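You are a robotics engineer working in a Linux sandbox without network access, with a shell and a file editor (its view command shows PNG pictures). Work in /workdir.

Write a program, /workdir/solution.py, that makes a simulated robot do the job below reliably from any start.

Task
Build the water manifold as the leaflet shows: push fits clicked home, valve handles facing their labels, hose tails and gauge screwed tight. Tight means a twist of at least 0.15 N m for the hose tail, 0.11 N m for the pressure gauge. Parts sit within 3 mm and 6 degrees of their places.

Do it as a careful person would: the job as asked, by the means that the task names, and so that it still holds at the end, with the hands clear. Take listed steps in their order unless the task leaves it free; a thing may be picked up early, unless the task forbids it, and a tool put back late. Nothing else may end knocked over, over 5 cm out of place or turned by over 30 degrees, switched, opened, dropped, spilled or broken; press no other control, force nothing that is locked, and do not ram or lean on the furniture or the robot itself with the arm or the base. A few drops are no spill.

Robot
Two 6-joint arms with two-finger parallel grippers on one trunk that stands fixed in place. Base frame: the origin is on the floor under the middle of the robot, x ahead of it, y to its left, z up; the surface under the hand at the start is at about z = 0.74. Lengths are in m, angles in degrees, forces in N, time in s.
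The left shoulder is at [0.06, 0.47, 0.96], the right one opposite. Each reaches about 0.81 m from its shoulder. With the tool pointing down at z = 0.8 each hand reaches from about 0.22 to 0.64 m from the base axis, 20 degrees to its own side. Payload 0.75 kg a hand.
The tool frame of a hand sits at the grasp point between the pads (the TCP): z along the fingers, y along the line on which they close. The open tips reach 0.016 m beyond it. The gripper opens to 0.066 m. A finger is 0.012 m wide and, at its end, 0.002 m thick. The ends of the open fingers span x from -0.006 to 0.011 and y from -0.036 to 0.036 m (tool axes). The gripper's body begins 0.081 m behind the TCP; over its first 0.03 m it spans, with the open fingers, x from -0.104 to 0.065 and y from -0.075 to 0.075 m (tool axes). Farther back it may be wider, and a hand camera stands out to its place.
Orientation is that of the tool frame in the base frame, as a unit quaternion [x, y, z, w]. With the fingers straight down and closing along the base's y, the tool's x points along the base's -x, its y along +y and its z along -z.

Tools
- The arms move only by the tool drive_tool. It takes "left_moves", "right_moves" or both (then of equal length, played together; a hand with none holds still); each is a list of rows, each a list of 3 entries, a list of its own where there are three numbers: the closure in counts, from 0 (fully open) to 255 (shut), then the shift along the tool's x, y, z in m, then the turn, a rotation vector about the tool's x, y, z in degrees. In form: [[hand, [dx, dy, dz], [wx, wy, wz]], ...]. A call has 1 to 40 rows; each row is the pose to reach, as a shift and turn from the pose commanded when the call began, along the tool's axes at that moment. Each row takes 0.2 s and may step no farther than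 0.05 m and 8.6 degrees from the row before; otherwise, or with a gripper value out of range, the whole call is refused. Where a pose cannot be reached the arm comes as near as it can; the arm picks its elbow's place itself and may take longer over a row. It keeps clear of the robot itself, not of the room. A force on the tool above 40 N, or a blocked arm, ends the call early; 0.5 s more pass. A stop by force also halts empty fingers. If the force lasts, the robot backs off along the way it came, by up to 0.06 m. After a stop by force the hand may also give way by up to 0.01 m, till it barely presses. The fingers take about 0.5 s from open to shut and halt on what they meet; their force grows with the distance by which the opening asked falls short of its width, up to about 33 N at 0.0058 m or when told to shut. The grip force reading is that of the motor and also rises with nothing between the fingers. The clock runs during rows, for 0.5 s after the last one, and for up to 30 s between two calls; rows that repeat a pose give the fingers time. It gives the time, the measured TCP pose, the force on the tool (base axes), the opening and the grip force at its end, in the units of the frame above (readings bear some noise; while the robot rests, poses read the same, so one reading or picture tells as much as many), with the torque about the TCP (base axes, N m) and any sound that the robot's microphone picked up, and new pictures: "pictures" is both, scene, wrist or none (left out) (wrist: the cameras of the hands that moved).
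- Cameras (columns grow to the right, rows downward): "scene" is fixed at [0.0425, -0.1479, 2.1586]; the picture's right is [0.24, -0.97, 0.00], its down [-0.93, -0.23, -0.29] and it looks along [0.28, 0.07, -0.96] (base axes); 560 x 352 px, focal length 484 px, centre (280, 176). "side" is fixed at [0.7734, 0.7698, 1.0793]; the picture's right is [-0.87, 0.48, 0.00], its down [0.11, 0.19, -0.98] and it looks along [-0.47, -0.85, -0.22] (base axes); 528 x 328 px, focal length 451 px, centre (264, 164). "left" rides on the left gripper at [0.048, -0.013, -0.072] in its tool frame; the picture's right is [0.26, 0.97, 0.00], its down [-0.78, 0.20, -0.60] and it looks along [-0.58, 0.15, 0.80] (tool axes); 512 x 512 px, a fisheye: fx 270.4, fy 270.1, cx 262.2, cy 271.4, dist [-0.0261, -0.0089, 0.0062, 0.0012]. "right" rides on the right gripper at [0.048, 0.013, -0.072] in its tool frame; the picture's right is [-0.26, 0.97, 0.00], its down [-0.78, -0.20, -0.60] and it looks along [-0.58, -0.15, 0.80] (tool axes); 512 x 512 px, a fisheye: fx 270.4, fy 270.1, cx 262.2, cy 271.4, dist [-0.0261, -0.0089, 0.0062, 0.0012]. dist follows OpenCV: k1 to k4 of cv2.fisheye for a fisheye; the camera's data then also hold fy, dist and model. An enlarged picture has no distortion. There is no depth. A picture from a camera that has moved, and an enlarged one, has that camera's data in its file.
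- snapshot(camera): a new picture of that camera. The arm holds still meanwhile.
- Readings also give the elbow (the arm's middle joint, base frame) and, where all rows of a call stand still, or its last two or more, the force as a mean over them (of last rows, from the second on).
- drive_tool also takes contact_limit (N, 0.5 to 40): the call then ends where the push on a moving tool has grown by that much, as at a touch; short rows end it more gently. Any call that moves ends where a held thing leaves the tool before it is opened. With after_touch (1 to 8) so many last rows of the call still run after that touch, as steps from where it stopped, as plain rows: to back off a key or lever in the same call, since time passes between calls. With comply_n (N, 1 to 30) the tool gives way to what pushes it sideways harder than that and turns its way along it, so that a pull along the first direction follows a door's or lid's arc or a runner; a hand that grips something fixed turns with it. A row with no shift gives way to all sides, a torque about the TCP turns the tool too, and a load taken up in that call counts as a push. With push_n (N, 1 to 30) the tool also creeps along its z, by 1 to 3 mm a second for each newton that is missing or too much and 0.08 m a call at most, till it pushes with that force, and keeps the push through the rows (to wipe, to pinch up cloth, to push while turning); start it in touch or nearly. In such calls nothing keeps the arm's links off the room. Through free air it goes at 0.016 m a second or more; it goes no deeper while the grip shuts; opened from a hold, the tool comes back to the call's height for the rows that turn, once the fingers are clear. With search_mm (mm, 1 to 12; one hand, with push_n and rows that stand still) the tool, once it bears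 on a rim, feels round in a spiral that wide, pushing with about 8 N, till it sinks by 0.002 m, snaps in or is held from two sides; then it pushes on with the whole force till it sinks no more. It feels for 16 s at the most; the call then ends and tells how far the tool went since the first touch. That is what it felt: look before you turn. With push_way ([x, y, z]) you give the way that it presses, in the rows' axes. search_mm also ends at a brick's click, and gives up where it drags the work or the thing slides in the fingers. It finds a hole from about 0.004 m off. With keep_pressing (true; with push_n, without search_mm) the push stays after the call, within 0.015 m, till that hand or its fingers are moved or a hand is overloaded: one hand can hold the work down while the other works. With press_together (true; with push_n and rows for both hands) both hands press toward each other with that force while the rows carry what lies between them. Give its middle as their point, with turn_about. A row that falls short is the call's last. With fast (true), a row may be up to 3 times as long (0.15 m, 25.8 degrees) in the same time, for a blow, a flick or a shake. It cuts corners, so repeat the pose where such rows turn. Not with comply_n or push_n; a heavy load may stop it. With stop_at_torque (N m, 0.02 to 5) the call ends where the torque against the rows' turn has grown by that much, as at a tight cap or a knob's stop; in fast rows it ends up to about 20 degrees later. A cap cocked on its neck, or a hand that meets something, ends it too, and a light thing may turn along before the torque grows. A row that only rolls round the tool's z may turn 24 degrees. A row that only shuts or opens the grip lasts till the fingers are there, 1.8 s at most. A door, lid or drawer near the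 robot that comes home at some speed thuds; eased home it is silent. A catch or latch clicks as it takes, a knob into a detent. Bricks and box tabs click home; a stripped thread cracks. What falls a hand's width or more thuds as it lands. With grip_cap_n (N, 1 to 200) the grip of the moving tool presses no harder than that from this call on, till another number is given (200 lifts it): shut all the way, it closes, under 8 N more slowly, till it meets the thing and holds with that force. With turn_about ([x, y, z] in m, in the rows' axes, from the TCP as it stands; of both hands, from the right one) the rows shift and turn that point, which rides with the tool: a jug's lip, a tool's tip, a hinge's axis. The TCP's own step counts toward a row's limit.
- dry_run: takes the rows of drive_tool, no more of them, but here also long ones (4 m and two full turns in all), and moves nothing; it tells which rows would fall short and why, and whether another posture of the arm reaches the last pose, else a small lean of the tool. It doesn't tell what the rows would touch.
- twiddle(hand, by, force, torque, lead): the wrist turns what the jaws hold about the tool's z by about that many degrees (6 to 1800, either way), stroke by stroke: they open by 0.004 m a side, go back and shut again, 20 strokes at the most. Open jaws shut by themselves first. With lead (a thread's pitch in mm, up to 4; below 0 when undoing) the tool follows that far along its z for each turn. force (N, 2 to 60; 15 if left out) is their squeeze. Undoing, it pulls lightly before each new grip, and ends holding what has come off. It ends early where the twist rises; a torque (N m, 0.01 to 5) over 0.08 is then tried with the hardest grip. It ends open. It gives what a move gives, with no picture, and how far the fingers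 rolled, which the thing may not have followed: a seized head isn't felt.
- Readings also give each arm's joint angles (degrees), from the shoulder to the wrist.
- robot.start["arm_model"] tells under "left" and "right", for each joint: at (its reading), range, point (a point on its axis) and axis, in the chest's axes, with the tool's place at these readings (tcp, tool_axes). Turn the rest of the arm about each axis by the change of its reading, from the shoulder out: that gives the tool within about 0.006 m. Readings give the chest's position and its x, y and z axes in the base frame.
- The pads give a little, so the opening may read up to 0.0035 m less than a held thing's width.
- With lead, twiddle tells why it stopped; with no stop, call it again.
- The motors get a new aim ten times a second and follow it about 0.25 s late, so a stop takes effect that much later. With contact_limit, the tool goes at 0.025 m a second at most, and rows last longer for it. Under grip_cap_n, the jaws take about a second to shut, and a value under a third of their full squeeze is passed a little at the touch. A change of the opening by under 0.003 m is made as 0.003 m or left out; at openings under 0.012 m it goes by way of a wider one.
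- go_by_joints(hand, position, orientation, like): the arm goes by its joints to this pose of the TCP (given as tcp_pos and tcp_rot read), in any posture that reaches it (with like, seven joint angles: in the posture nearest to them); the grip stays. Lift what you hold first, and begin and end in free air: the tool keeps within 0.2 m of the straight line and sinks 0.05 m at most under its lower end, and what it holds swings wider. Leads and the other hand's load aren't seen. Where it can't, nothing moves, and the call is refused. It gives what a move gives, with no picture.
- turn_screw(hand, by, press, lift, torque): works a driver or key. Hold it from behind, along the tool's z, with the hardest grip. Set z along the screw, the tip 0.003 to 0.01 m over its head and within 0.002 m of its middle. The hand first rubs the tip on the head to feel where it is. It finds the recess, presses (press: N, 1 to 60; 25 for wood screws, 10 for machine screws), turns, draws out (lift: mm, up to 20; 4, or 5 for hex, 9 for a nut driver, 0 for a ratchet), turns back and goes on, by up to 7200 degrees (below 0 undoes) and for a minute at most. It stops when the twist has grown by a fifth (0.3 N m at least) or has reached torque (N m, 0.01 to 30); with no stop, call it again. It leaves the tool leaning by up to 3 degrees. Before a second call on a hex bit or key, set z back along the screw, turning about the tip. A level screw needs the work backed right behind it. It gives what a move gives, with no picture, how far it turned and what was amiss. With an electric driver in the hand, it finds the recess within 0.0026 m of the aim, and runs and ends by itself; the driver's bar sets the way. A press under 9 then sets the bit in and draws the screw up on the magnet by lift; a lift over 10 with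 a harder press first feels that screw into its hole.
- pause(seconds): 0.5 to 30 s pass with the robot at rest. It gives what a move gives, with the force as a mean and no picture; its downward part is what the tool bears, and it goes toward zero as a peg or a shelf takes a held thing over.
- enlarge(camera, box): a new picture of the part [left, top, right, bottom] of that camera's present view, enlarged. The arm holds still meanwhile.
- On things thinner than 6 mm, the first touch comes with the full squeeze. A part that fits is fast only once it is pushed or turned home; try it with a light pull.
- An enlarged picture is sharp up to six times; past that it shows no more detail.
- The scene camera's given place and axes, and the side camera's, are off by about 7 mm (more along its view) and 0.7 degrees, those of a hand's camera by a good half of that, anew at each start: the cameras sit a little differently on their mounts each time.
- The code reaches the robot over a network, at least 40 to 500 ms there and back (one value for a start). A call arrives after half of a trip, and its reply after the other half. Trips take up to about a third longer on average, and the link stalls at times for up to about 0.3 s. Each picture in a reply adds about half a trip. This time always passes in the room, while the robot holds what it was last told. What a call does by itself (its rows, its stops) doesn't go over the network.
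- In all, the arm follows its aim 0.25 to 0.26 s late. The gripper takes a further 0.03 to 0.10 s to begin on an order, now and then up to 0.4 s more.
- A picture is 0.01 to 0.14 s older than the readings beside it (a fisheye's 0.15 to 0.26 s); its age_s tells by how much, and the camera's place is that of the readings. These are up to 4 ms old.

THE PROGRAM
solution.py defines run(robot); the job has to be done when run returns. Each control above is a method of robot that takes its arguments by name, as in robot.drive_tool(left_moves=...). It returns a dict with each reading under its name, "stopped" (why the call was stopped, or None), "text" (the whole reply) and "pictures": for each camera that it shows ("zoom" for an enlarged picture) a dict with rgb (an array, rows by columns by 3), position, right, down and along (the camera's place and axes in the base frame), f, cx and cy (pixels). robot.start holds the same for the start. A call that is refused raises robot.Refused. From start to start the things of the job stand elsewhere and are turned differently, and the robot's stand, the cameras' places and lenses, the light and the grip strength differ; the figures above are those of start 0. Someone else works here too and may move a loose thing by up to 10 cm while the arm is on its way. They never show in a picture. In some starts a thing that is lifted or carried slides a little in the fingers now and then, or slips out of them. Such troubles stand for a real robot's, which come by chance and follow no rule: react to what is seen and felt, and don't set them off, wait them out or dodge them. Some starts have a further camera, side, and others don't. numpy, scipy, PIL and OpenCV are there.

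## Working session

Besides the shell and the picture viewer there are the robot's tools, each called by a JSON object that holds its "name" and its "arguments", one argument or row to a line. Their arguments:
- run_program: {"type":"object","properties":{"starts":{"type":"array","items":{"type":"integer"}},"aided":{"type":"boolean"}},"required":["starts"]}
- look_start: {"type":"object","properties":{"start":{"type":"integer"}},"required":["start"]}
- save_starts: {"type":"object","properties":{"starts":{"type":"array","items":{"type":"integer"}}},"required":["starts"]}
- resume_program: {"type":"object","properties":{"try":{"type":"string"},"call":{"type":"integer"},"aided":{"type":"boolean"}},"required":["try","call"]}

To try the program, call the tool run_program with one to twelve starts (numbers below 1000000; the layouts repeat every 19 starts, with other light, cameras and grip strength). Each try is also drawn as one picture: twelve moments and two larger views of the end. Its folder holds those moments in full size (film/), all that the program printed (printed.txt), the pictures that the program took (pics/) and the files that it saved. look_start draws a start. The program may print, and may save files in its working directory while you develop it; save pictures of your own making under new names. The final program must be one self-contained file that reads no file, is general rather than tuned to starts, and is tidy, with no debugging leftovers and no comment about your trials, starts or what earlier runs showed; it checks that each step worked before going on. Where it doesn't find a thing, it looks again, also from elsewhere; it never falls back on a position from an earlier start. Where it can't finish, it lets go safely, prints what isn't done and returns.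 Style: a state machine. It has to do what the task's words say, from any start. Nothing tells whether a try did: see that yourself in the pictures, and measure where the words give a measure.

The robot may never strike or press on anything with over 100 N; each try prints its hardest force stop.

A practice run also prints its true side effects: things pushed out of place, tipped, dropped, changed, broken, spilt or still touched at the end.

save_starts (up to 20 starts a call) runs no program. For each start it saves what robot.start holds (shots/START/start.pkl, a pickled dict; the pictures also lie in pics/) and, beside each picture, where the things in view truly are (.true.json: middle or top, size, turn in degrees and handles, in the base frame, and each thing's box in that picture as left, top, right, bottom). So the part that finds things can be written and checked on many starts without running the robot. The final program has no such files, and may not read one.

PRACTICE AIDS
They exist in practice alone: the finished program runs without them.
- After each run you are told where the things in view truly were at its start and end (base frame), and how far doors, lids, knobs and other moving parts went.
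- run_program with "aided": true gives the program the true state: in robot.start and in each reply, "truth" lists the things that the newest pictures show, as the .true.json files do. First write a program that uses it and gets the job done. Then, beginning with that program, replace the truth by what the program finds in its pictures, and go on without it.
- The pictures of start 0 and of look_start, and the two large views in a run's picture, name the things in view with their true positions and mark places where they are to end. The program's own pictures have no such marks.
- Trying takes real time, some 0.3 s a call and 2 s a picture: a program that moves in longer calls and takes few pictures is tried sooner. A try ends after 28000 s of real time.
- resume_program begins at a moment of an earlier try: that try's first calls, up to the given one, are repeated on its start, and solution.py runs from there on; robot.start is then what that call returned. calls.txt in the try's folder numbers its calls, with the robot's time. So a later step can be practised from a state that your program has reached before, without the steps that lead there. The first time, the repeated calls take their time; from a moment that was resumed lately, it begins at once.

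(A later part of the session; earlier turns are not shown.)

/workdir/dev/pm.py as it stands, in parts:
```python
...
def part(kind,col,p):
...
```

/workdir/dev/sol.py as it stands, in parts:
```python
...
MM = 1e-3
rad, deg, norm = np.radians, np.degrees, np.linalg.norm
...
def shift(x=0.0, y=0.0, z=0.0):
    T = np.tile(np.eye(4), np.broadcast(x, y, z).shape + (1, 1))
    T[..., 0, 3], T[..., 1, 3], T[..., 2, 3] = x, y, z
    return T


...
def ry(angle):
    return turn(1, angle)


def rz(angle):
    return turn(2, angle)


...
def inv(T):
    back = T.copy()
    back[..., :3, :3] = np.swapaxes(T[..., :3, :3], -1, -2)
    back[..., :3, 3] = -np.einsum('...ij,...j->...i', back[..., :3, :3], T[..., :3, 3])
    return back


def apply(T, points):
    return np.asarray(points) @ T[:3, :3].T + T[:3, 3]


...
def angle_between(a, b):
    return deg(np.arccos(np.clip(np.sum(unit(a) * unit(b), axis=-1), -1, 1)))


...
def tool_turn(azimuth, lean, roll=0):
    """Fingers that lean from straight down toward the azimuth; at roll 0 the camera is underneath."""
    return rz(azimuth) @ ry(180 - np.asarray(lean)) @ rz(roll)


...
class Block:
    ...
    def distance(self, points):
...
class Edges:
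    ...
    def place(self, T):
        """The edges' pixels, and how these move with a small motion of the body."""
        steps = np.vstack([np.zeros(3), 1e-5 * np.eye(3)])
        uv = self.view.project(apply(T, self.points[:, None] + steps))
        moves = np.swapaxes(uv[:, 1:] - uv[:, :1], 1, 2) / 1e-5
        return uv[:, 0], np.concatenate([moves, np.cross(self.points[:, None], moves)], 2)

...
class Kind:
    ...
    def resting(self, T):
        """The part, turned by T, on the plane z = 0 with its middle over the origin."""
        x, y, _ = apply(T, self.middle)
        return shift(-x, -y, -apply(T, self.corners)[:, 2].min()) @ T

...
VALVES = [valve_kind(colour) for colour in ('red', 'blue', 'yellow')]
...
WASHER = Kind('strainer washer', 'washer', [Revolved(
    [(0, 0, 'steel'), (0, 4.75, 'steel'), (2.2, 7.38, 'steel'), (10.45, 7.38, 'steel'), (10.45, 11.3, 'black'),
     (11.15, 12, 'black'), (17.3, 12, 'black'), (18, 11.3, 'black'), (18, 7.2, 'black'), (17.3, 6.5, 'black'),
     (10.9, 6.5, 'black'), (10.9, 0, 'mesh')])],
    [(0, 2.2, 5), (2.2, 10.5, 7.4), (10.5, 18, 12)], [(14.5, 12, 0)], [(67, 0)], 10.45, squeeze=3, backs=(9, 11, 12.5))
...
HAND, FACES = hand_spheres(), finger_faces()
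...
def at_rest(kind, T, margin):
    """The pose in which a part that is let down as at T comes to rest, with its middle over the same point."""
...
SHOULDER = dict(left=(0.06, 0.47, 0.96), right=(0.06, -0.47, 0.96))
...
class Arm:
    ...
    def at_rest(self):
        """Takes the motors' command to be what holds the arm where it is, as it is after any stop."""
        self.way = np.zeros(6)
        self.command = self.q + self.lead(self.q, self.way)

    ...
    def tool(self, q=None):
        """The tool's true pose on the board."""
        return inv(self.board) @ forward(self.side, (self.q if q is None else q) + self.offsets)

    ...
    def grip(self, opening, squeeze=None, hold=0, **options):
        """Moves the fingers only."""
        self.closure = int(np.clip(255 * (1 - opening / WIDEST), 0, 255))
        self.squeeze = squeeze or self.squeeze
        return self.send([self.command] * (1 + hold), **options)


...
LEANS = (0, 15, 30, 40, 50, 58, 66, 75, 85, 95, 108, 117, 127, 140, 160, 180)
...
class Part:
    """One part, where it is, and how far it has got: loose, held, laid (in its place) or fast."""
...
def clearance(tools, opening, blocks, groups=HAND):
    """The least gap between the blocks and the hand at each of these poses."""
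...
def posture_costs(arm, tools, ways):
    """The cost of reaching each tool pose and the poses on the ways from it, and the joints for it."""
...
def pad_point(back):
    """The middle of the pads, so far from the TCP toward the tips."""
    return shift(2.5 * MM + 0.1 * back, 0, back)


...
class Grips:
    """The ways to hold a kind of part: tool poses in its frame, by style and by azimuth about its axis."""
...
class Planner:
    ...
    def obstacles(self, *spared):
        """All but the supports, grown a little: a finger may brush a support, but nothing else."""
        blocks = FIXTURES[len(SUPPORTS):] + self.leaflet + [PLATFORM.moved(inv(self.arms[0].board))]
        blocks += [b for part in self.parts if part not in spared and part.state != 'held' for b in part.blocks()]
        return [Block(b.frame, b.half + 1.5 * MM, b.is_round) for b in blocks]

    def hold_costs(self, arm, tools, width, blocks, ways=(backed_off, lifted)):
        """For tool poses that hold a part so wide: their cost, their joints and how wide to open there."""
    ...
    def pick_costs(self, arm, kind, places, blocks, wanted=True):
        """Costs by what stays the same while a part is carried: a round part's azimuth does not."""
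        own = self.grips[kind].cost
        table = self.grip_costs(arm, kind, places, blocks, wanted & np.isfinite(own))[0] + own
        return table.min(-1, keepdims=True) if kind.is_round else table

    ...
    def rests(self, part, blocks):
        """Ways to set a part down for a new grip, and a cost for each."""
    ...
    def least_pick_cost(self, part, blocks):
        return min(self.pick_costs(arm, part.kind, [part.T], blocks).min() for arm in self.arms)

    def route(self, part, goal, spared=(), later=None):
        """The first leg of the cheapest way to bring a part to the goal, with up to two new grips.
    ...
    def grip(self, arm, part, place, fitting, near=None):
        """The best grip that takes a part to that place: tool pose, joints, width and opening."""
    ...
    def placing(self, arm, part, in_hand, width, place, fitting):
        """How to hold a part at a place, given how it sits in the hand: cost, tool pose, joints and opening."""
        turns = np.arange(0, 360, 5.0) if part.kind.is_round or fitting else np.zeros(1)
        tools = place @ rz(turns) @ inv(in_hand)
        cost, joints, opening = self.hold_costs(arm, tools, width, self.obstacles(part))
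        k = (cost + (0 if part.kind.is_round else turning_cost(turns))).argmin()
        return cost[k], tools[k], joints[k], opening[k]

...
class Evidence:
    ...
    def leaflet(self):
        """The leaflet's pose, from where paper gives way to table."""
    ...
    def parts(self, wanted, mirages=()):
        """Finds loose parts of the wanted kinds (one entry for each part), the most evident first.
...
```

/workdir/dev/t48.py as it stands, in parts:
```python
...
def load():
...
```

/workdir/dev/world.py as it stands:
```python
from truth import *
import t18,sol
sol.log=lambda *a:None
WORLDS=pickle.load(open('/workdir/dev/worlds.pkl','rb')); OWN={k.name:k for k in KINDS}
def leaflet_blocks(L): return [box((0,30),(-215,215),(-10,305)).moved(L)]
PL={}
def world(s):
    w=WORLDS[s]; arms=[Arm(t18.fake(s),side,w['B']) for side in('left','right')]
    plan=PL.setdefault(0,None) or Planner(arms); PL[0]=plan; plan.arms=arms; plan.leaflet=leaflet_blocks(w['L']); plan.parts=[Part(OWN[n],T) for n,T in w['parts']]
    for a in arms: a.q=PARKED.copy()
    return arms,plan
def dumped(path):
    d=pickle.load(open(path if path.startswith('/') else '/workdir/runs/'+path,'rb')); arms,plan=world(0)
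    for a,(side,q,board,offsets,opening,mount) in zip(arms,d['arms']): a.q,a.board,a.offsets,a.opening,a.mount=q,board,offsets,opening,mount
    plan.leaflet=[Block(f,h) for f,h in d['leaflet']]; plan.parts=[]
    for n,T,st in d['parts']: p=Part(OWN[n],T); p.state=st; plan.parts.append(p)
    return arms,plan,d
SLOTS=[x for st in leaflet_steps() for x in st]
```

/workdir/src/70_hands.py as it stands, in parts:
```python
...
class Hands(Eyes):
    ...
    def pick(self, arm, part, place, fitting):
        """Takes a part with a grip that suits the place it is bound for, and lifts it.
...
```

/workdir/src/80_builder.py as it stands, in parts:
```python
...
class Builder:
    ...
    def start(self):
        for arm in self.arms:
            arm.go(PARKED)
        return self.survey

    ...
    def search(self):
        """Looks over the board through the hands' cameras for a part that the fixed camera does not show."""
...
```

```bash
cd /workdir/dev && cat > t71.py <<'EOF'
from world import *
arms,plan,d=dumped('038_start6004/trouble232.pkl')
p=Part(*[(OWN[n],T) for n,T,st in pickle.load(open('/workdir/runs/038_start6004/trouble228.pkl','rb'))['parts'] if n=='red valve'][0]); print('held',p.middle)
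ck=pickle.load(open('/workdir/runs/038_start6004/ck5.pkl','rb'))
print([(n,(apply(T,OWN[n].middle)*1000).round(),st) for n,T,st,o in ck['parts']])
print('leaflet',plan.leaflet[0].frame.round(3),plan.leaflet[0].half, arms[0].board.round(3))
T=[T for n,T,st,o in ck['parts'] if n=='red valve'][0]; print(T.round(3))
p=Part(VALVES[0],T); plan.parts.append(p)
full=plan.obstacles(p)
for name,blocks in (('all',full),('no leaflet',[b for b in full if not np.allclose(b.frame,plan.leaflet[0].frame)]),('none',full[:1]+[full[6]])):
    for arm in arms:
        c=plan.pick_costs(arm,p.kind,[p.T],blocks)[0]; print(name,arm.side,c.min(),np.isfinite(c).sum())
EOF
OMP_NUM_THREADS=1 timeout 300 python t71.py; grep -n "found red\|found" ../runs/038_start6004/log.txt | sed -n 15,20p; ls ../runs/038_start6004/pics | wc -l
```

```text
held [0.11 0.08 0.03]
[('blue valve', array([ 12.,  42., 148.]), 'fast'), ('yellow valve', array([-114.,  147.,   32.]), 'loose'), ('yellow riser', array([ 12., -42., 107.]), 'fast'), ('blue riser', array([12., 42., 98.]), 'fast'), ('red riser', array([ 12., 128.,  90.]), 'fast'), ('gauge adaptor', array([  12., -128.,   84.]), 'fast'), ('hose tail', array([-139.,   60.,   27.]), 'loose'), ('hose tail', array([-51., 303.,  27.]), 'loose'), ('pressure gauge', array([ 177., -270.,   18.]), 'loose'), ('hose tail', array([-155., -299.,   27.]), 'loose'), ('strainer washer', array([-102., -305.,   21.]), 'loose'), ('strainer washer', array([ 102., -207.,   21.]), 'loose'), ('strainer washer', array([-116., -397.,   21.]), 'loose'), ('red valve', array([182.,  83.,  20.]), 'loose')]
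leaflet [[ 0.86  0.05  0.5   0.29]
 [-0.04  1.   -0.03  0.08]
 [-0.5   0.    0.87  0.12]
 [ 0.    0.    0.    1.  ]] [0.01 0.21 0.16] [[ 1.    0.01 -0.    0.46]
 [-0.01  1.   -0.   -0.04]
 [ 0.    0.    1.    0.74]
 [ 0.    0.    0.    1.  ]]
[[ 0.5   0.   -0.86  0.21]
 [-0.86 -0.14 -0.5   0.1 ]
 [-0.12  0.99 -0.07  0.02]
 [ 0.    0.    0.    1.  ]]
all left inf 0
all right inf 0
no leaflet left inf 0
no leaflet right inf 0
none left inf 0
none right inf 0
165: 231.8   found red valve 493 0.56 0.46 [182.  83.  20.]
172: 231.8   found red valve 492 0.56 0.46 [183.  83.  20.]
179: 231.8   found red valve 494 0.56 0.46 [182.  83.  20.]
284: 402.2   found red valve 547 0.59 0.46 [183.  83.  20.]
291: 402.2   found red valve 597 0.62 0.45 [184.  84.  20.]
298: 402.2   found red valve 551 0.59 0.46 [183.  83.  20.]
446
```

```bash
cd /workdir/dev && cat > t72.py <<'EOF'
"""how often can a part that fell somewhere near its way not be taken?"""
from world import *
import sys,time
rng=np.random.default_rng(int(sys.argv[1])); out=[]; t0=time.time()
for s in range(19):
    arms,plan=world(s); parts=list(plan.parts); done=[]
    for slot in SLOTS:
        p=min((x for x in parts if x.kind is slot.kind and x.state=='loose'),key=lambda x:norm(x.middle-slot.goal[:3,3])); T0=p.T; start=p.middle
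        blocks=plan.obstacles(p); k=p.kind
        for _ in range(3 if k in VALVES else 2):
            for _ in range(30):
                xy=start[:2]+rng.random()*(slot.goal[:2,3]-start[:2])+rng.normal(0,0.055,2)
                rest=k.rests[rng.integers(len(k.rests))] if rng.random()<0.25 else k.lying[rng.integers(len(k.lying))]
                T=at_rest(k,shift(*xy)@rz(rng.uniform(0,360))@rest,0)
                c=apply(T,k.corners)
                if min(b.distance(c).min() for b in blocks)>-1.5*MM and xy[0]>-0.21: break
            else: continue
            p.T=T; cost=plan.least_pick_cost(p,blocks); free=cost
            if not np.isfinite(cost): free=plan.least_pick_cost(p,[blocks[0]])
            out.append((s,SLOTS.index(slot),k.name,T,cost,free,[(x.kind.name,x.T,x.state) for x in parts if x is not p]))
        p.T,p.state=slot.goal,'fast'
    print(s,round(time.time()-t0),flush=True)
pickle.dump(out,open(f'drops{sys.argv[1]}.pkl','wb'))
EOF
(OMP_NUM_THREADS=1 timeout 560 python t72.py 0 > /tmp/a.txt 2>&1 &) ; OMP_NUM_THREADS=1 timeout 560 python t72.py 1 | tail -2; sleep 5; tail -2 /tmp/a.txt
cat > t73.py <<'EOF'
from world import *
out=sum((pickle.load(open(f'drops{k}.pkl','rb')) for k in (0,1)),[])
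for fam in ('riser','adaptor','valve','washer','tail','gauge'):
    o=[x for x in out if OWN[x[2]].family==fam]; c=np.array([x[4] for x in o]); f=np.array([x[5] for x in o])
    print(fam,len(o),'none',np.isinf(c).mean().round(3),'even when free',np.isinf(f).mean().round(3),'scraping',((c>9)&np.isfinite(c)).mean().round(3))
    print('   ',[tuple((apply(x[3],OWN[x[2]].middle)[:2]*1000).round().astype(int).tolist())+(('R',) if np.isinf(x[5]) else ()) for x in o if np.isinf(x[4])])
EOF
OMP_NUM_THREADS=1 python t73.py
```

```text
17 65
18 68
17 66
18 69
riser 228 none 0.039 even when free 0.013 scraping 0.0
    [(128, 42), (47, 153), (156, 18, 'R'), (92, 45), (52, -32), (72, -29, 'R'), (99, -47, 'R'), (95, 48), (83, 59)]
adaptor 76 none 0.026 even when free 0.013 scraping 0.0
    [(62, -137, 'R'), (57, -140)]
valve 342 none 0.064 even when free 0.012 scraping 0.012
    [(77, 24), (74, -20), (108, -23, 'R'), (100, -29), (115, 93), (112, 58, 'R'), (99, 57), (65, 9), (99, 49), (91, 26), (84, 94), (100, 66), (114, 97), (73, 28), (94, 4), (117, 15), (85, 101, 'R'), (79, 41), (108, 35), (86, 93), (64, 64), (126, -18, 'R')]
washer 228 none 0.136 even when free 0.075 scraping 0.022
    [(-35, -109), (102, -19, 'R'), (68, -101), (-24, 3), (45, 62), (64, 56), (-47, 86), (46, 1, 'R'), (-49, -24), (-19, 105, 'R'), (76, -56, 'R'), (140, -170), (-52, -283, 'R'), (59, 107), (67, 0, 'R'), (-23, 120), (157, -184, 'R'), (119, -13, 'R'), (75, 58, 'R'), (128, 36), (58, -57, 'R'), (80, 10), (-17, 103, 'R'), (47, 50), (-16, 16, 'R'), (86, 90, 'R'), (122, 82, 'R'), (52, -45, 'R'), (-30, 82), (-20, 32, 'R'), (43, 98, 'R')]
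tail 228 none 0.083 even when free 0.044 scraping 0.0
    [(61, -39, 'R'), (129, 44), (124, 82), (47, 89), (81, 31), (68, 97, 'R'), (89, -59), (82, 104), (85, 41), (116, -61), (110, -8, 'R'), (90, 25, 'R'), (71, 60, 'R'), (82, 66), (51, 19, 'R'), (167, -158, 'R'), (162, 209, 'R'), (78, 18, 'R'), (80, 24, 'R')]
gauge 76 none 0.013 even when free 0.013 scraping 0.0
    [(70, -87, 'R')]
```

```bash
cd /workdir && cat src/00_geometry.py | sed -n 1,140p; grep -n "class Block" -A32 src/10_shapes.py
```

```text
"""Builds the water manifold of the leaflet.

The steps, in the leaflet's order: three risers and the gauge adaptor are pushed into the
manifold, the valves onto the risers, the strainer washers are laid into the valves, the hose
tails and the gauge are screwed tight.

Everything is placed in the board's frame: its origin lies on the table under the middle of the
manifold, x points away from the labels and z up. Shapes of the board and the parts are fitted
to the pictures; the same fits calibrate each arm as it works. Lengths are in metres and angles
in degrees, unless said otherwise. Poses are 4 x 4 matrices.
"""
import collections
import itertools
import re

import cv2
import numpy as np
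from scipy.sparse.csgraph import dijkstra
from scipy.spatial import ConvexHull
from scipy.spatial.transform import Rotation

MM = 1e-3
rad, deg, norm = np.radians, np.degrees, np.linalg.norm


# ---------------------------------------------------------------------------------- geometry
def unit(v):
    v = np.asarray(v, float)
    return v / norm(v, axis=-1, keepdims=True)


def shift(x=0.0, y=0.0, z=0.0):
    T = np.tile(np.eye(4), np.broadcast(x, y, z).shape + (1, 1))
    T[..., 0, 3], T[..., 1, 3], T[..., 2, 3] = x, y, z
    return T


def turn(axis, angle):
    T = np.tile(np.eye(4), np.shape(angle) + (1, 1))
    i, j = (axis + 1) % 3, (axis + 2) % 3
    T[..., i, i] = T[..., j, j] = np.cos(rad(angle))
    T[..., j, i] = np.sin(rad(angle))
    T[..., i, j] = -T[..., j, i]
    return T


def rx(angle):
    return turn(0, angle)


def ry(angle):
    return turn(1, angle)


def rz(angle):
    return turn(2, angle)


def pose(rotation, position):
    T = shift(*position)
    T[:3, :3] = rotation
    return T


def inv(T):
    back = T.copy()
    back[..., :3, :3] = np.swapaxes(T[..., :3, :3], -1, -2)
    back[..., :3, 3] = -np.einsum('...ij,...j->...i', back[..., :3, :3], T[..., :3, 3])
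    return back


def apply(T, points):
    return np.asarray(points) @ T[:3, :3].T + T[:3, 3]


def twist(d):
    """The pose of a shift and a rotation vector (in radians)."""
    return pose(Rotation.from_rotvec(d[3:]).as_matrix(), d[:3])


def untwist(T):
    return np.r_[T[:3, 3], Rotation.from_matrix(T[:3, :3]).as_rotvec()]


def adjoint(T):
    """Takes a small motion in the frame T to the same motion in T's parent frame."""
    R = T[:3, :3]
    return np.block([[R, np.cross(T[:3, 3], R.T).T], [np.zeros((3, 3)), R]])


def spread(mm, degrees, frame=None):
    """A covariance of small motions, given along the axes of a frame and about its origin."""
    A = np.eye(6) if frame is None else adjoint(frame)
    return A @ np.diag(np.r_[np.ones(3) * mm * MM, np.ones(3) * rad(degrees)] ** 2) @ A.T


def angle_between(a, b):
    return deg(np.arccos(np.clip(np.sum(unit(a) * unit(b), axis=-1), -1, 1)))


def wrap(angle):
    return (angle + 180) % 360 - 180


def heading(v):
    return deg(np.arctan2(v[..., 1], v[..., 0]))


def tool_turn(azimuth, lean, roll=0):
    """Fingers that lean from straight down toward the azimuth; at roll 0 the camera is underneath."""
    return rz(azimuth) @ ry(180 - np.asarray(lean)) @ rz(roll)


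128:class Block:
129-    """A box, or a cylinder along its z, that the hands keep clear of."""
130-
131-    def __init__(self, frame, half, is_round=False):
132-        self.frame, self.back, self.half, self.is_round = frame, inv(frame), np.array(half), is_round
133-
134-    def moved(self, T):
135-        return Block(T @ self.frame, self.half, self.is_round)
136-
137-    def distance(self, points):
138-        x, y, z = self.back[:3, :3] @ points.T + self.back[:3, 3:]
139-        z = np.abs(z) - self.half[2]
140-        if self.is_round:
141-            x = np.sqrt(x * x + y * y) - self.half[0]
142-            y = np.minimum(x, 0)
143-            inside = np.maximum(x, z)
144-        else:
145-            x, y = np.abs(x) - self.half[0], np.abs(y) - self.half[1]
146-            inside = np.maximum(np.maximum(x, y), z)
147-        x, y, z = np.maximum(x, 0), np.maximum(y, 0), np.maximum(z, 0)
148-        return np.sqrt(x * x + y * y + z * z) + np.minimum(inside, 0)
149-
150-
151-def box(x, y, z):
152-    ranges = np.array([x, y, z]) * MM
153-    return Block(shift(*ranges.mean(1)), np.abs(np.diff(ranges)[:, 0]) / 2)
154-
155-
156-def drum(z0, z1, r):
157-    return Block(shift(z=(z0 + z1) / 2 * MM), np.array([r, r, (z1 - z0) / 2]) * MM, True)
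158-
159-
```

```bash
cd /workdir/dev && cat > t74.py <<'EOF'
from world import *
import time
def rough(plan,part,leans=LEANS[:8],azimuths=np.arange(0,360,7.5),rolls=(0,180),most=0.058):
    kind,blocks=part.kind,plan.obstacles(part)
    points=apply(part.T,[(0,0,z) for z in kind.stations[:,0]]+[kind.middle])
    turns=tool_turn(azimuths,np.array(leans)[:,None],np.array(rolls)[:,None,None]).reshape(-1,4,4)
    tools=(shift(*points.T)[:,None,None]@turns[:,None]@inv(pad_point(kind.backs))).reshape(-1,4,4)
    best=(np.inf,)
    for arm in plan.arms:
        at=tools[np.isfinite(posture_costs(arm,tools,(backed_off,lifted))[0])]
        width=np.full(len(at),np.inf)
        for w in np.arange(most,0.008,-0.004):
            width[clearance(at,w,part.blocks(),FACES)>0]=w
        i=np.isfinite(width); at,width=at[i],width[i]
        if not len(at): continue
        i=np.min([clearance(at@shift(z=-k*0.012),width+0.008,part.blocks()) for k in range(3)],0)>-0.5*MM
        at,width=at[i],width[i]
        if not len(at): continue
        cost,joints,opening=plan.hold_costs(arm,at,width,blocks)
        skew=deg(np.arcsin(np.abs(at[:,:3,1]@part.T[:3,2]).clip(0,1)))
        cost=cost+8*np.sin(rad(2*skew))**2+skew/30
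        k=cost.argmin()
        if cost[k]<best[0]: best=(cost[k],arm.side,skew[k],width[k],angle_between(at[k,:3,2],[0,0,-1]),joints[k][2])
    return best
if __name__=='__main__':
  out=sum((pickle.load(open(f'drops{k}.pkl','rb')) for k in (0,1)),[]); n=0;tot=0
  for s,i,name,T,cost,free,others in out:
    if np.isfinite(cost): continue
    arms,plan=world(s); plan.parts=[]
    for m,T2,st in others: p=Part(OWN[m],T2); p.state=st; plan.parts.append(p)
    p=Part(OWN[name],T); plan.parts.append(p); t=time.time(); r=rough(plan,p); tot+=1; n+=np.isfinite(r[0])
    print(s,name,(p.middle*1000).round(),'board',arms[0].board[:2,3].round(2),[x if isinstance(x,str) else round(float(x),3 if x<1 else 0) for x in r],round(time.time()-t,1))
  print(n,tot)
  arms,plan,d=dumped('038_start6004/trouble232.pkl')
  ck=pickle.load(open('/workdir/runs/038_start6004/ck5.pkl','rb')); p=Part(VALVES[0],[T for n,T,st,o in ck['parts'] if n=='red valve'][0]); plan.parts.append(p); print(rough(plan,p))
EOF
OMP_NUM_THREADS=1 timeout 560 python t74.py
```

```text
1 blue valve [77. 24. 34.] board [0.52 0.01] [inf] 0.3
1 blue valve [ 74. -20.  39.] board [0.52 0.01] [inf] 0.3
1 hose tail [ 61. -39.  38.] board [0.52 0.01] [inf] 0.2
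1 hose tail [129.  44.  36.] board [0.52 0.01] [inf] 0.1
2 strainer washer [ -35. -109.   35.] board [ 0.46 -0.04] [0.614, 'right', 0.0, 0.026, 15.0, 96.0] 0.6
4 yellow valve [108. -23.  31.] board [0.52 0.01] [inf] 0.1
4 strainer washer [102. -19.  22.] board [0.52 0.01] [inf] 0.1
4 strainer washer [  68. -101.   22.] board [0.52 0.01] [inf] 0.2
5 yellow valve [100. -29.  31.] board [0.46 0.06] [inf] 0.4
5 strainer washer [-24.   3.  35.] board [0.46 0.06] [1.0, 'left', 0.0, 0.026, 40.0, 88.0] 0.6
5 strainer washer [45. 62. 36.] board [0.46 0.06] [inf] 0.3
6 gauge adaptor [  62. -137.   40.] board [0.52 0.11] [inf] 0.2
7 hose tail [124.  82.  36.] board [0.52 0.01] [14.0, 'left', 0.0, 0.038, 30.0, 33.0] 0.2
8 blue riser [128.  42.  24.] board [0.46 0.01] [10.0, 'left', 45.0, 0.05, 40.0, 46.0] 0.1
8 strainer washer [64. 56. 34.] board [0.46 0.01] [inf] 0.2
8 strainer washer [-47.  86.  35.] board [0.46 0.01] [0.792, 'left', 0.0, 0.026, 15.0, 87.0] 0.6
9 strainer washer [46.  1. 36.] board [0.46 0.06] [inf] 0.3
9 hose tail [47. 89. 50.] board [0.46 0.06] [inf] 0.5
10 red riser [ 47. 153.  39.] board [0.52 0.06] [22.0, 'left', 85.0, 0.058, 0.0, 52.0] 0.5
11 yellow valve [115.  93.  32.] board [ 0.46 -0.04] [inf] 0.4
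12 blue valve [112.  58.  31.] board [ 0.52 -0.09] [inf] 0.1
12 blue valve [99. 57. 31.] board [ 0.52 -0.09] [inf] 0.2
12 strainer washer [-49. -24.  35.] board [ 0.52 -0.09] [1.0, 'right', 0.0, 0.026, 40.0, 96.0] 0.5
12 hose tail [81. 31. 27.] board [ 0.52 -0.09] [inf] 0.1
12 hose tail [68. 97. 37.] board [ 0.52 -0.09] [inf] 0.2
13 strainer washer [-19. 105.  36.] board [0.52 0.01] [8.0, 'left', 26.0, 0.026, 50.0, 107.0] 0.5
13 strainer washer [ 76. -56.  22.] board [0.52 0.01] [inf] 0.1
13 strainer washer [ 140. -170.   22.] board [0.52 0.01] [8.0, 'right', 61.0, 0.03, 30.0, 52.0] 0.1
13 strainer washer [ -52. -283.   22.] board [0.52 0.01] [10.0, 'right', 47.0, 0.03, 0.0, 95.0] 0.5
13 hose tail [ 89. -59.  27.] board [0.52 0.01] [inf] 0.1
13 hose tail [ 82. 104.  27.] board [0.52 0.01] [inf] 0.2
14 hose tail [85. 41. 36.] board [0.52 0.01] [inf] 0.2
14 hose tail [116. -61.  36.] board [0.52 0.01] [3.0, 'right', 0.0, 0.018, 40.0, 37.0] 0.1
15 yellow riser [156.  18.  18.] board [0.52 0.01] [inf] 0.0
15 blue valve [65.  9. 43.] board [0.52 0.01] [inf] 0.3
15 strainer washer [ 59. 107.  32.] board [0.52 0.01] [inf] 0.2
15 strainer washer [67. -0. 22.] board [0.52 0.01] [inf] 0.1
15 hose tail [110.  -8.  27.] board [0.52 0.01] [inf] 0.1
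15 hose tail [90. 25. 27.] board [0.52 0.01] [inf] 0.1
17 yellow riser [92. 45. 32.] board [0.52 0.01] [inf] 0.2
17 strainer washer [-23. 120.  36.] board [0.52 0.01] [9.0, 'left', 59.0, 0.03, 58.0, 94.0] 0.5
17 hose tail [71. 60. 27.] board [0.52 0.01] [inf] 0.2
0 red valve [99. 49. 31.] board [ 0.46 -0.04] [2.0, 'left', 2.0, 0.03, 58.0, 50.0] 0.5
1 hose tail [82. 66. 29.] board [0.52 0.01] [inf] 0.1
1 pressure gauge [ 70. -87.  33.] board [0.52 0.01] [inf] 0.1
3 strainer washer [ 157. -184.   10.] board [0.52 0.11] [inf] 0.0
4 red valve [91. 26. 31.] board [0.52 0.01] [inf] 0.2
4 yellow valve [84. 94. 35.] board [0.52 0.01] [inf] 0.3
4 yellow valve [100.  66.  31.] board [0.52 0.01] [inf] 0.2
4 strainer washer [119. -13.  22.] board [0.52 0.01] [inf] 0.0
4 strainer washer [75. 58. 22.] board [0.52 0.01] [inf] 0.1
4 strainer washer [128.  36.  22.] board [0.52 0.01] [inf] 0.0
4 strainer washer [ 58. -57.  33.] board [0.52 0.01] [inf] 0.2
5 red riser [ 52. -32.  39.] board [0.46 0.06] [inf] 0.3
5 strainer washer [80. 10. 22.] board [0.46 0.06] [inf] 0.2
6 yellow valve [114.  97.  32.] board [0.52 0.11] [5.0, 'left', 22.0, 0.05, 30.0, 58.0] 0.6
6 strainer washer [-17. 103.  36.] board [0.52 0.11] [9.0, 'left', 61.0, 0.034, 50.0, 113.0] 0.5
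6 strainer washer [47. 50. 36.] board [0.52 0.11] [inf] 0.3
8 hose tail [51. 19. 41.] board [0.46 0.01] [inf] 0.3
10 yellow valve [73. 28. 35.] board [0.52 0.06] [inf] 0.4
10 yellow valve [94.  4. 33.] board [0.52 0.06] [inf] 0.2
11 yellow valve [117.  15.  31.] board [ 0.46 -0.04] [0.834, 'right', 0.873, 0.034, 40.0, 48.0] 0.3
11 strainer washer [-16.  16.  36.] board [ 0.46 -0.04] [9.0, 'left', 57.0, 0.03, 50.0, 62.0] 0.5
12 blue valve [ 85. 101.  34.] board [ 0.52 -0.09] [inf] 0.2
12 strainer washer [86. 90. 22.] board [ 0.52 -0.09] [inf] 0.1
12 strainer washer [122.  82.  22.] board [ 0.52 -0.09] [inf] 0.0
12 strainer washer [ 52. -45.  36.] board [ 0.52 -0.09] [inf] 0.2
13 gauge adaptor [  57. -140.   42.] board [0.52 0.01] [9.0, 'right', 71.0, 0.054, 15.0, 43.0] 0.3
13 yellow valve [79. 41. 34.] board [0.52 0.01] [inf] 0.3
13 strainer washer [-30.  82.  35.] board [0.52 0.01] [1.0, 'left', 0.0, 0.026, 30.0, 78.0] 0.5
13 hose tail [ 167. -158.   18.] board [0.52 0.01] [7.0, 'right', 29.0, 0.05, 40.0, 46.0] 0.1
13 hose tail [162. 209.  18.] board [0.52 0.01] [8.0, 'left', 31.0, 0.042, 30.0, 40.0] 0.2
14 hose tail [78. 18. 27.] board [0.52 0.01] [inf] 0.1
15 blue riser [ 72. -29.  32.] board [0.52 0.01] [inf] 0.1
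15 yellow riser [ 99. -47.  24.] board [0.52 0.01] [inf] 0.1
15 strainer washer [-20.  32.  36.] board [0.52 0.01] [7.0, 'left', 18.0, 0.03, 50.0, 91.0] 0.4
15 hose tail [80. 24. 29.] board [0.52 0.01] [inf] 0.1
17 blue riser [95. 48. 24.] board [0.52 0.01] [inf] 0.1
18 red riser [83. 59. 24.] board [0.52 0.01] [inf] 0.1
18 blue valve [108.  35.  31.] board [0.52 0.01] [inf] 0.2
18 blue valve [86. 93. 33.] board [0.52 0.01] [inf] 0.3
18 yellow valve [64. 64. 43.] board [0.52 0.01] [inf] 0.3
18 yellow valve [126. -18.  31.] board [0.52 0.01] [inf] 0.1
18 strainer washer [43. 98. 36.] board [0.52 0.01] [inf] 0.2
22 84
(inf,)
```

```bash
cd /workdir/runs && for f in $(grep -l "left the tool" */log.txt); do python3 - "$f" <<'EOF'
import sys,re
L=open(sys.argv[1]).read().splitlines()
for i,l in enumerate(L):
    if 'STOP' in l and 'left the tool' in l:
        leg=[x for x in L[:i] if '== leg' in x][-1:]; pick=[x for x in L[:i] if re.search(r' pick .*width',x)][-1:]
        nxt=[x for x in L[i:i+40] if 'found' in x or 'missing' in x][:2]
        print(sys.argv[1][:-8],l[:28],'|',leg and leg[0][13:].replace('  ',' '),'| picked',pick and pick[0][:7],'|',[n[7:].strip() for n in nxt])
EOF
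done; grep -c "left the tool" 034*/printed.txt | grep -v ":0"; ls -d 0[23]*_* | wc -l
```

```text
018_start4  139.9 STOP stopped in row 6 | [] | picked  137.8  | ['REFUSED left [   3.   37.   87. -170.  -36.   -3.] [ 42.  20. 116. -31.  54. -26.] it found no way there; nothing moved', 'TROUBLE the left arm refused a move: it found no way there; nothing moved']
019_start3  216.4 STOP stopped (left ha | [] | picked  209.2  | []
020_start21   91.3 STOP stopped (left ha | [] | picked   86.4  | []
024_start8  324.1 STOP stopped in row 7 |  blue valve 8.3 left True [-153. 312.  32.] [ 12. 42. 116.] | picked  319.3  | ['found blue valve 1064 0.88 0.7 [-120.  266.   43.]', 'survey 14 missing []']
024_start8 1368.6 STOP stopped in row 9 |  hose tail 3.7 left True [-177.  49.  27.] [ 12. 42. 170.] | picked 1019.6  | ['survey 14 missing []', 'survey 14 missing []']
024_start8 1430.3 STOP stopped in row 1 |  hose tail 3.7 left True [-177.  49.  27.] [ 12. 42. 170.] | picked 1019.6  | ['survey 14 missing []', 'found hose tail 854 0.92 0.74 [-105. -299.   27.]']
028_start17  192.0 STOP stopped in row 5 |  gauge adaptor 6.9 right True [ 128. -234.  29.] [ 12. -128.  62.] | picked  189.9  | ['found gauge adaptor 702 0.88 0.65 [ 162. -293.   17.]', 'survey 14 missing []']
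028_start3  602.5 STOP stopped in row 5 |  strainer washer 5.2 right True [-135. -321.  21.] [ 12. -42. 192.] | picked  599.6  | ['found strainer washer 217 0.95 0.51 [-136. -321.   21.]', 'survey 14 missing []']
028_start4 1336.2 STOP stopped in row 4 |  hose tail 5.6 right True [-137. -329.  27.] [ 12. 128. 153.] | picked 1332.3  | ['found hose tail 894 0.92 0.77 [-132. -318.   27.]', 'survey 14 missing []']
028_start9  614.4 STOP stopped in row 7 |  strainer washer 14.0 right False [ 12. -43. 200.] [-140.  10.  12.] | picked  598.9  | ['found strainer washer 167 0.88 0.54 [-125.  -18.   22.]', 'survey 14 missing []']
038_start6004  227.9 STOP stopped in row 9 |  red valve 10.7 left True [113. 81. 31.] [ 12. 128. 99.] | picked  222.9  | ['found red valve 493 0.56 0.46 [182.  83.  20.]', 'survey 14 missing []']
038_start6010  371.7 STOP stopped in row 7 |  yellow valve 9.3 left True [102. 180. 31.] [ 12. -42. 134.] | picked  364.9  | ["survey 13 missing ['yellow valve']", 'found yellow valve 120 0.51 0.2 [-52. 876.  32.]']
038_start6014  554.9 STOP stopped in row 6 |  strainer washer 4.9 right True [-105. -353.  21.] [ 12. 42. 175.] | picked  552.0  | ['found strainer washer 115 0.79 0.45 [-120. -355.   22.]', 'survey 14 missing []']
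038_start6022  504.0 STOP stopped in row 6 |  strainer washer 9.2 right False [-148. -294.  21.] [-130. -130.  12.] | picked  502.1  | ['found pressure gauge 359 0.78 0.39 [  23. -364.   30.]', 'found strainer washer 198 0.87 0.57 [-150. -287.   22.]']
034_start5028/printed.txt:1
034_start5030/printed.txt:1
78
```

```bash
cd /workdir/dev && cat > t75.py <<'EOF'
from world import *
for run,f,t0,t1 in (('038_start6004','trouble228.pkl',222,229),('038_start6010','trouble372.pkl',364,373)):
    arms,plan,d=dumped(run+'/'+f)
    for c in pickle.load(open(f'/workdir/runs/{run}/calls.pkl','rb')):
        if t0<c[0]<t1:
            T=arms[0].tool(c[3]); print(c[0],c[1],(T[:3,3]*1000).round(),T[:3,2].round(2),c[3].round())
import t74
arms,plan,d=dumped('038_start6004/trouble232.pkl')
ck=pickle.load(open('/workdir/runs/038_start6004/ck5.pkl','rb')); p=Part(VALVES[0],[T for n,T,st,o in ck['parts'] if n=='red valve'][0]); plan.parts.append(p)
print(t74.rough(plan,p,most=0.064))
L=plan.leaflet; plan.leaflet=[]; print('no leaflet',t74.rough(plan,p),t74.rough(plan,p,most=0.064)); plan.leaflet=L
for a in arms: print(a.side,a.offsets.round(1),norm(apply(a.board,p.middle)-SHOULDER[a.side]))
EOF
OMP_NUM_THREADS=1 timeout 300 python t75.py; ls ../runs/038_start6004/film; ls ../runs/038_start6004/pics | tail -12
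```

```text
222.9 left [135.  95.  42.] [ 0.51 -0.16 -0.85] [ 42.  64.  43. -20.  45.  77.]
224.5 left [135.  95.  88.] [ 0.51 -0.16 -0.85] [ 42.  61.  41. -18.  50.  74.]
227.9 left [105. 117. 121.] [ 0.26 -0.32 -0.91] [36. 51. 51.  6. 55. 82.]
364.9 left [ 90. 193.  42.] [-0.02 -0.16 -0.99] [ 14.  55.  55.   8.  68. -35.]
366.6 left [ 87. 195.  84.] [-0.03 -0.15 -0.99] [ 14.  52.  54.   8.  73. -34.]
369.2 left [ 62. 187. 202.] [ 0.09  0.24 -0.97] [ 25.  42.  50. -16.  88.  -2.]
371.7 left [ 52. 116. 211.] [ 0.37  0.44 -0.82] [ 38.  42.  54. -37.  83.  35.]
(inf,)
no leaflet (inf,) (inf,)
left [-0.2 -0.3  0.2  2.2 -0.3  1.2] 0.7543751037421731
right [-0.  -0.4  0.4  0.5  1.5 -2.2] 0.8007116763637676
00_0s.png
01_32s.png
02_68s.png
03_91s.png
04_116s.png
05_165s.png
06_220s.png
07_282s.png
08_351s.png
09_409s.png
10_452s.png
11_461s.png
410_zoom.json
410_zoom.png
411_zoom.json
411_zoom.png
412_zoom.json
412_zoom.png
413_zoom.json
413_zoom.png
414_zoom.json
414_zoom.png
415_zoom.json
415_zoom.png
```

```bash
cd /workdir/dev && cat > t76.py <<'EOF'
"""parts that fell early on their way: is there a route, or a rough grip?"""
from world import *
import sys,time,t74
rng=np.random.default_rng(int(sys.argv[1])); out=[]; t0=time.time()
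for s in range(int(sys.argv[1])%2,19,2):
    arms,plan=world(s); parts=list(plan.parts); done=[]
    for slot in SLOTS:
        p=min((x for x in parts if x.kind is slot.kind and x.state=='loose'),key=lambda x:norm(x.middle-slot.goal[:3,3])); T0=p.T; start=p.middle
        blocks=plan.obstacles(p); k=p.kind
        for _ in range(2):
            for _ in range(30):
                xy=start[:2]+0.4*rng.random()*(slot.goal[:2,3]-start[:2])+rng.normal(0,0.04,2)
                rest=k.rests[rng.integers(len(k.rests))] if rng.random()<(0.5 if k.family in('washer','gauge') else 0.25) else k.lying[rng.integers(len(k.lying))]
                T=at_rest(k,shift(*xy)@rz(rng.uniform(0,360))@rest,0)
                c=apply(T,k.corners)
                if min(b.distance(c).min() for b in blocks)>-1.5*MM and xy[0]>-0.21: break
            else: continue
            p.T=T; cost=plan.route(p,slot.target).cost; r=(0,)
            if not np.isfinite(cost):
                r=t74.rough(plan,p); print(s,k.name,(p.middle*1000).round(),T[:3,2].round(1),'pick',plan.least_pick_cost(p,blocks),[x if isinstance(x,str) else round(float(x),3 if x<1 else 0) for x in r],flush=True)
            out.append((s,SLOTS.index(slot),k.name,T,cost,r[0],[(x.kind.name,x.T,x.state) for x in parts if x is not p]))
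        p.T,p.state=slot.goal,'fast'
    pickle.dump(out,open(f'falls{sys.argv[1]}.pkl','wb'))
c=np.array([x[4:6] for x in out]); print(len(c),np.isinf(c).sum(0),round(time.time()-t0))
EOF
(OMP_NUM_THREADS=1 timeout 570 python t76.py 0 > /tmp/a.txt 2>&1 &) ; OMP_NUM_THREADS=1 timeout 560 python t76.py 1; sleep 12; cat /tmp/a.txt
```

```text
1 strainer washer [-129. -246.   21.] [ 0.  0. -1.] pick 4.2681262549379575 [0.332, 'right', 0.0, 0.026, 0.0, 107.0]
1 hose tail [98. 35. 27.] [-0.3  0.9 -0.4] pick inf [inf]
3 strainer washer [-152.   99.   21.] [-0.  0. -1.] pick 4.2681262549379575 [0.332, 'left', 0.0, 0.026, 0.0, 108.0]
3 strainer washer [ -90. -177.   21.] [ 0. -0. -1.] pick 4.2681262549379575 [0.332, 'right', 0.0, 0.026, 0.0, 64.0]
3 strainer washer [ -59. -269.   33.] [-0. -0. -1.] pick 3.634229695297853 [0.307, 'right', 0.0, 0.026, 15.0, 88.0]
5 strainer washer [ -55. -215.   21.] [-0.  0. -1.] pick 4.2681262549379575 [0.565, 'right', 0.0, 0.026, 0.0, 90.0]
7 strainer washer [-125. -282.   21.] [ 0. -0. -1.] pick 4.2681262549379575 [0.332, 'right', 0.0, 0.026, 0.0, 112.0]
9 strainer washer [ -76. -203.   27.] [0.4 0.8 0.4] pick inf [7.0, 'right', 65.0, 0.03, 0.0, 90.0]
11 yellow valve [56. 50. 45.] [-0.  1.  0.] pick inf [inf]
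11 yellow valve [64. 89. 42.] [-0.7  0.7  0.3] pick inf [inf]
13 strainer washer [  92. -152.   21.] [ 0.  0. -1.] pick inf [4.0, 'right', 0.0, 0.026, 15.0, 35.0]
13 strainer washer [162. -92.  10.] [ 0.6 -0.6  0.5] pick inf [inf]
13 strainer washer [-140. -311.   21.] [-0. -0. -1.] pick 4.2681262549379575 [0.332, 'right', 0.0, 0.026, 0.0, 118.0]
15 strainer washer [ -45. -223.   31.] [ 0.  -0.3 -0.9] pick 3.5464367922762143 [0.343, 'right', 0.0, 0.026, 15.0, 76.0]
15 hose tail [65. 75. 36.] [ 0.  0. -1.] pick inf [inf]
17 strainer washer [ -92. -276.   21.] [-0. -0. -1.] pick 4.2681262549379575 [0.617, 'right', 0.0, 0.026, 0.0, 104.0]
252 [16  5] 536
0 red valve [174.  65.  20.] [ 0.3  1.  -0. ] pick inf [inf]
0 strainer washer [ 114. -136.   21.] [-0.  0. -1.] pick 5.347609764001678 [0.614, 'right', 0.0, 0.026, 15.0, 63.0]
0 strainer washer [ -56. -359.   21.] [-0.  0. -1.] pick 4.2681262549379575 [0.332, 'right', 0.0, 0.026, 0.0, 119.0]
4 strainer washer [ 71. -38.  22.] [-0.4 -0.8  0.5] pick inf [inf]
6 gauge adaptor [  86. -134.   29.] [0.5 0.9 0. ] pick inf [inf]
6 gauge adaptor [  52. -150.   43.] [-0.1  1.   0. ] pick inf [inf]
6 strainer washer [-148. -115.   21.] [ 0.  0. -1.] pick 16.402029758355926 [0.795, 'right', 0.0, 0.026, 15.0, 77.0]
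8 strainer washer [-203. -107.   10.] [-0.3  0.8  0.5] pick inf [10.0, 'right', 31.0, 0.026, 15.0, 103.0]
12 blue valve [154. 105.  29.] [ 0.2 -1.  -0.1] pick inf [inf]
12 strainer washer [ -84. -373.   21.] [ 0.  0. -1.] pick 4.2681262549379575 [0.332, 'right', 0.0, 0.026, 0.0, 115.0]
```

```bash
cd /workdir/dev && cat /tmp/a.txt | tail -3; cat > t77.py <<'EOF'
from world import *
import sys,time
def trial(stations,lying,leans,only=None):
    WASHER.stations=np.array(stations)*[MM,MM,1]; WASHER.lying=[WASHER.resting(ry(t)) for t in lying]; sol.LEANS=leans
    world(0); PL[0].grips[WASHER]=Grips(WASHER)
    out=[x for k in (0,1) for x in pickle.load(open(f'falls{k}.pkl','rb')) if 'washer' in x[2] and np.isinf(x[4])]
    for s,i,name,T,cost,r,others in out[:only]:
        arms,plan=world(s); plan.parts=[]
        for m,T2,st in others: p=Part(OWN[m],T2); p.state=st; plan.parts.append(p)
        p=Part(WASHER,T); plan.parts.append(p); t=time.time(); txt=f'{s} {(p.middle*1000).round()} {T[2,2]:.1f}'
        for n in range(4):
            leg=plan.route(p,SLOTS[i].target)
            if not leg.arm: txt+=' NONE'; break
            fit=leg.place is SLOTS[i].target
            tool,q,w,o=plan.grip(leg.arm,p,leg.place,fit); ih=inv(tool)@p.T
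            t2=plan.placing(leg.arm,p,ih,w,leg.place,fit)[1]
            txt+=f" | {leg.cost:.0f} w{w*1000:.0f} z{apply(inv(ih),[0.00375,0,0.0125])[2]*1000:.0f} lean {angle_between(tool[:3,2],[0,0,-1]):.0f}>{angle_between(t2[:3,2],[0,0,-1]):.0f} tilt {angle_between(leg.place[:3,2],[0,0,1]):.0f}"
            if fit: break
            p.T=at_rest(WASHER,leg.place,0) if leg.place[2,2]<0.9 else leg.place
        print(txt,round(time.time()-t),flush=True)
L=LEANS[:-2]+(150,160,180)
if sys.argv[1]=='a': trial([(14.5,12,0),(11,12,1.5)],(67,90),LEANS)
if sys.argv[1]=='b': trial([(14.5,12,0),(3,7.4,1.5)],(67,90),LEANS)
EOF
(OMP_NUM_THREADS=1 timeout 500 python t77.py a > /tmp/a.txt 2>&1 &) ; OMP_NUM_THREADS=1 timeout 500 python t77.py b; sleep 10; echo; cat /tmp/a.txt
```

```text
12 blue valve [154. 105.  29.] [ 0.2 -1.  -0.1] pick inf [inf]
12 strainer washer [ -84. -373.   21.] [ 0.  0. -1.] pick 4.2681262549379575 [0.332, 'right', 0.0, 0.026, 0.0, 115.0]
14 hose tail [87. 48. 27.] [ 0.9 -0.2 -0.4] pick inf [inf]
0 [ 114. -136.   21.] -1.0 | 25 w15 z3 lean 40>50 tilt 90 | 6 w24 z15 lean 5>85 tilt 0 4
0 [ -56. -359.   21.] -1.0 | 25 w15 z3 lean 40>50 tilt 90 | 6 w24 z15 lean 5>85 tilt 0 4
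4 [ 71. -38.  22.] 0.5 NONE 0
6 [-148. -115.   21.] -1.0 | 25 w15 z3 lean 40>50 tilt 90 | 5 w24 z14 lean 32>58 tilt 0 3
8 [-203. -107.   10.] 0.5 NONE 0
12 [ -84. -373.   21.] -1.0 | 23 w15 z3 lean 40>50 tilt 90 | 5 w24 z15 lean 15>75 tilt 0 3
1 [-129. -246.   21.] -1.0 | 23 w15 z3 lean 53>37 tilt 90 | 6 w24 z14 lean 5>85 tilt 0 4
3 [-152.   99.   21.] -1.0 | 22 w15 z3 lean 40>50 tilt 90 | 5 w24 z14 lean 15>75 tilt 0 3
3 [ -90. -177.   21.] -1.0 | 22 w15 z3 lean 40>50 tilt 90 | 5 w24 z15 lean 15>75 tilt 0 3
3 [ -59. -269.   33.] -1.0 | 23 w15 z3 lean 53>37 tilt 90 | 5 w24 z14 lean 15>75 tilt 0 3
5 [ -55. -215.   21.] -1.0 | 23 w15 z3 lean 40>50 tilt 90 | 5 w24 z14 lean 24>66 tilt 0 3
7 [-125. -282.   21.] -1.0 | 23 w15 z3 lean 53>37 tilt 90 | 6 w24 z14 lean 5>85 tilt 0 4
9 [ -76. -203.   27.] 0.4 | 44 w15 z3 lean 40>28 tilt 67 | 5 w24 z15 lean 5>66 tilt 0 3
13 [  92. -152.   21.] -1.0 NONE 2
13 [162. -92.  10.] 0.5 NONE 0
13 [-140. -311.   21.] -1.0 | 23 w15 z3 lean 40>50 tilt 90 | 5 w24 z15 lean 15>75 tilt 0 3
15 [ -45. -223.   31.] -0.9 | 23 w15 z3 lean 52>18 tilt 90 | 5 w24 z14 lean 15>75 tilt 0 3
17 [ -92. -276.   21.] -1.0 | 23 w15 z3 lean 53>37 tilt 90 | 5 w24 z14 lean 15>75 tilt 0 3

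0 [ 114. -136.   21.] -1.0 | 40 w24 z11 lean 40>50 tilt 90 | 6 w24 z15 lean 5>85 tilt 0 5
0 [ -56. -359.   21.] -1.0 | 34 w24 z11 lean 53>37 tilt 90 | 6 w24 z15 lean 5>85 tilt 0 5
4 [ 71. -38.  22.] 0.5 NONE 0
6 [-148. -115.   21.] -1.0 | 25 w24 z11 lean 40>50 tilt 90 | 6 w24 z15 lean 5>85 tilt 0 6
8 [-203. -107.   10.] 0.5 NONE 0
12 [ -84. -373.   21.] -1.0 | 23 w24 z11 lean 40>50 tilt 90 | 5 w24 z15 lean 15>75 tilt 0 4
1 [-129. -246.   21.] -1.0 | 24 w24 z11 lean 40>50 tilt 90 | 5 w24 z15 lean 15>75 tilt 0 4
3 [-152.   99.   21.] -1.0 | 22 w24 z11 lean 40>50 tilt 90 | 5 w24 z14 lean 15>75 tilt 0 4
3 [ -90. -177.   21.] -1.0 | 22 w24 z11 lean 40>50 tilt 90 | 5 w24 z14 lean 15>75 tilt 0 4
3 [ -59. -269.   33.] -1.0 | 22 w24 z11 lean 40>50 tilt 90 | 6 w24 z14 lean 5>85 tilt 0 5
5 [ -55. -215.   21.] -1.0 NONE 3
7 [-125. -282.   21.] -1.0 | 23 w24 z11 lean 40>50 tilt 90 | 5 w24 z15 lean 15>75 tilt 0 3
9 [ -76. -203.   27.] 0.4 NONE 0
13 [  92. -152.   21.] -1.0 NONE 3
13 [162. -92.  10.] 0.5 NONE 0
13 [-140. -311.   21.] -1.0 | 23 w24 z11 lean 40>50 tilt 90 | 5 w24 z15 lean 15>75 tilt 0 4
15 [ -45. -223.   31.] -0.9 | 22 w24 z11 lean 46>37 tilt 90 | 5 w24 z14 lean 15>75 tilt 0 4
```

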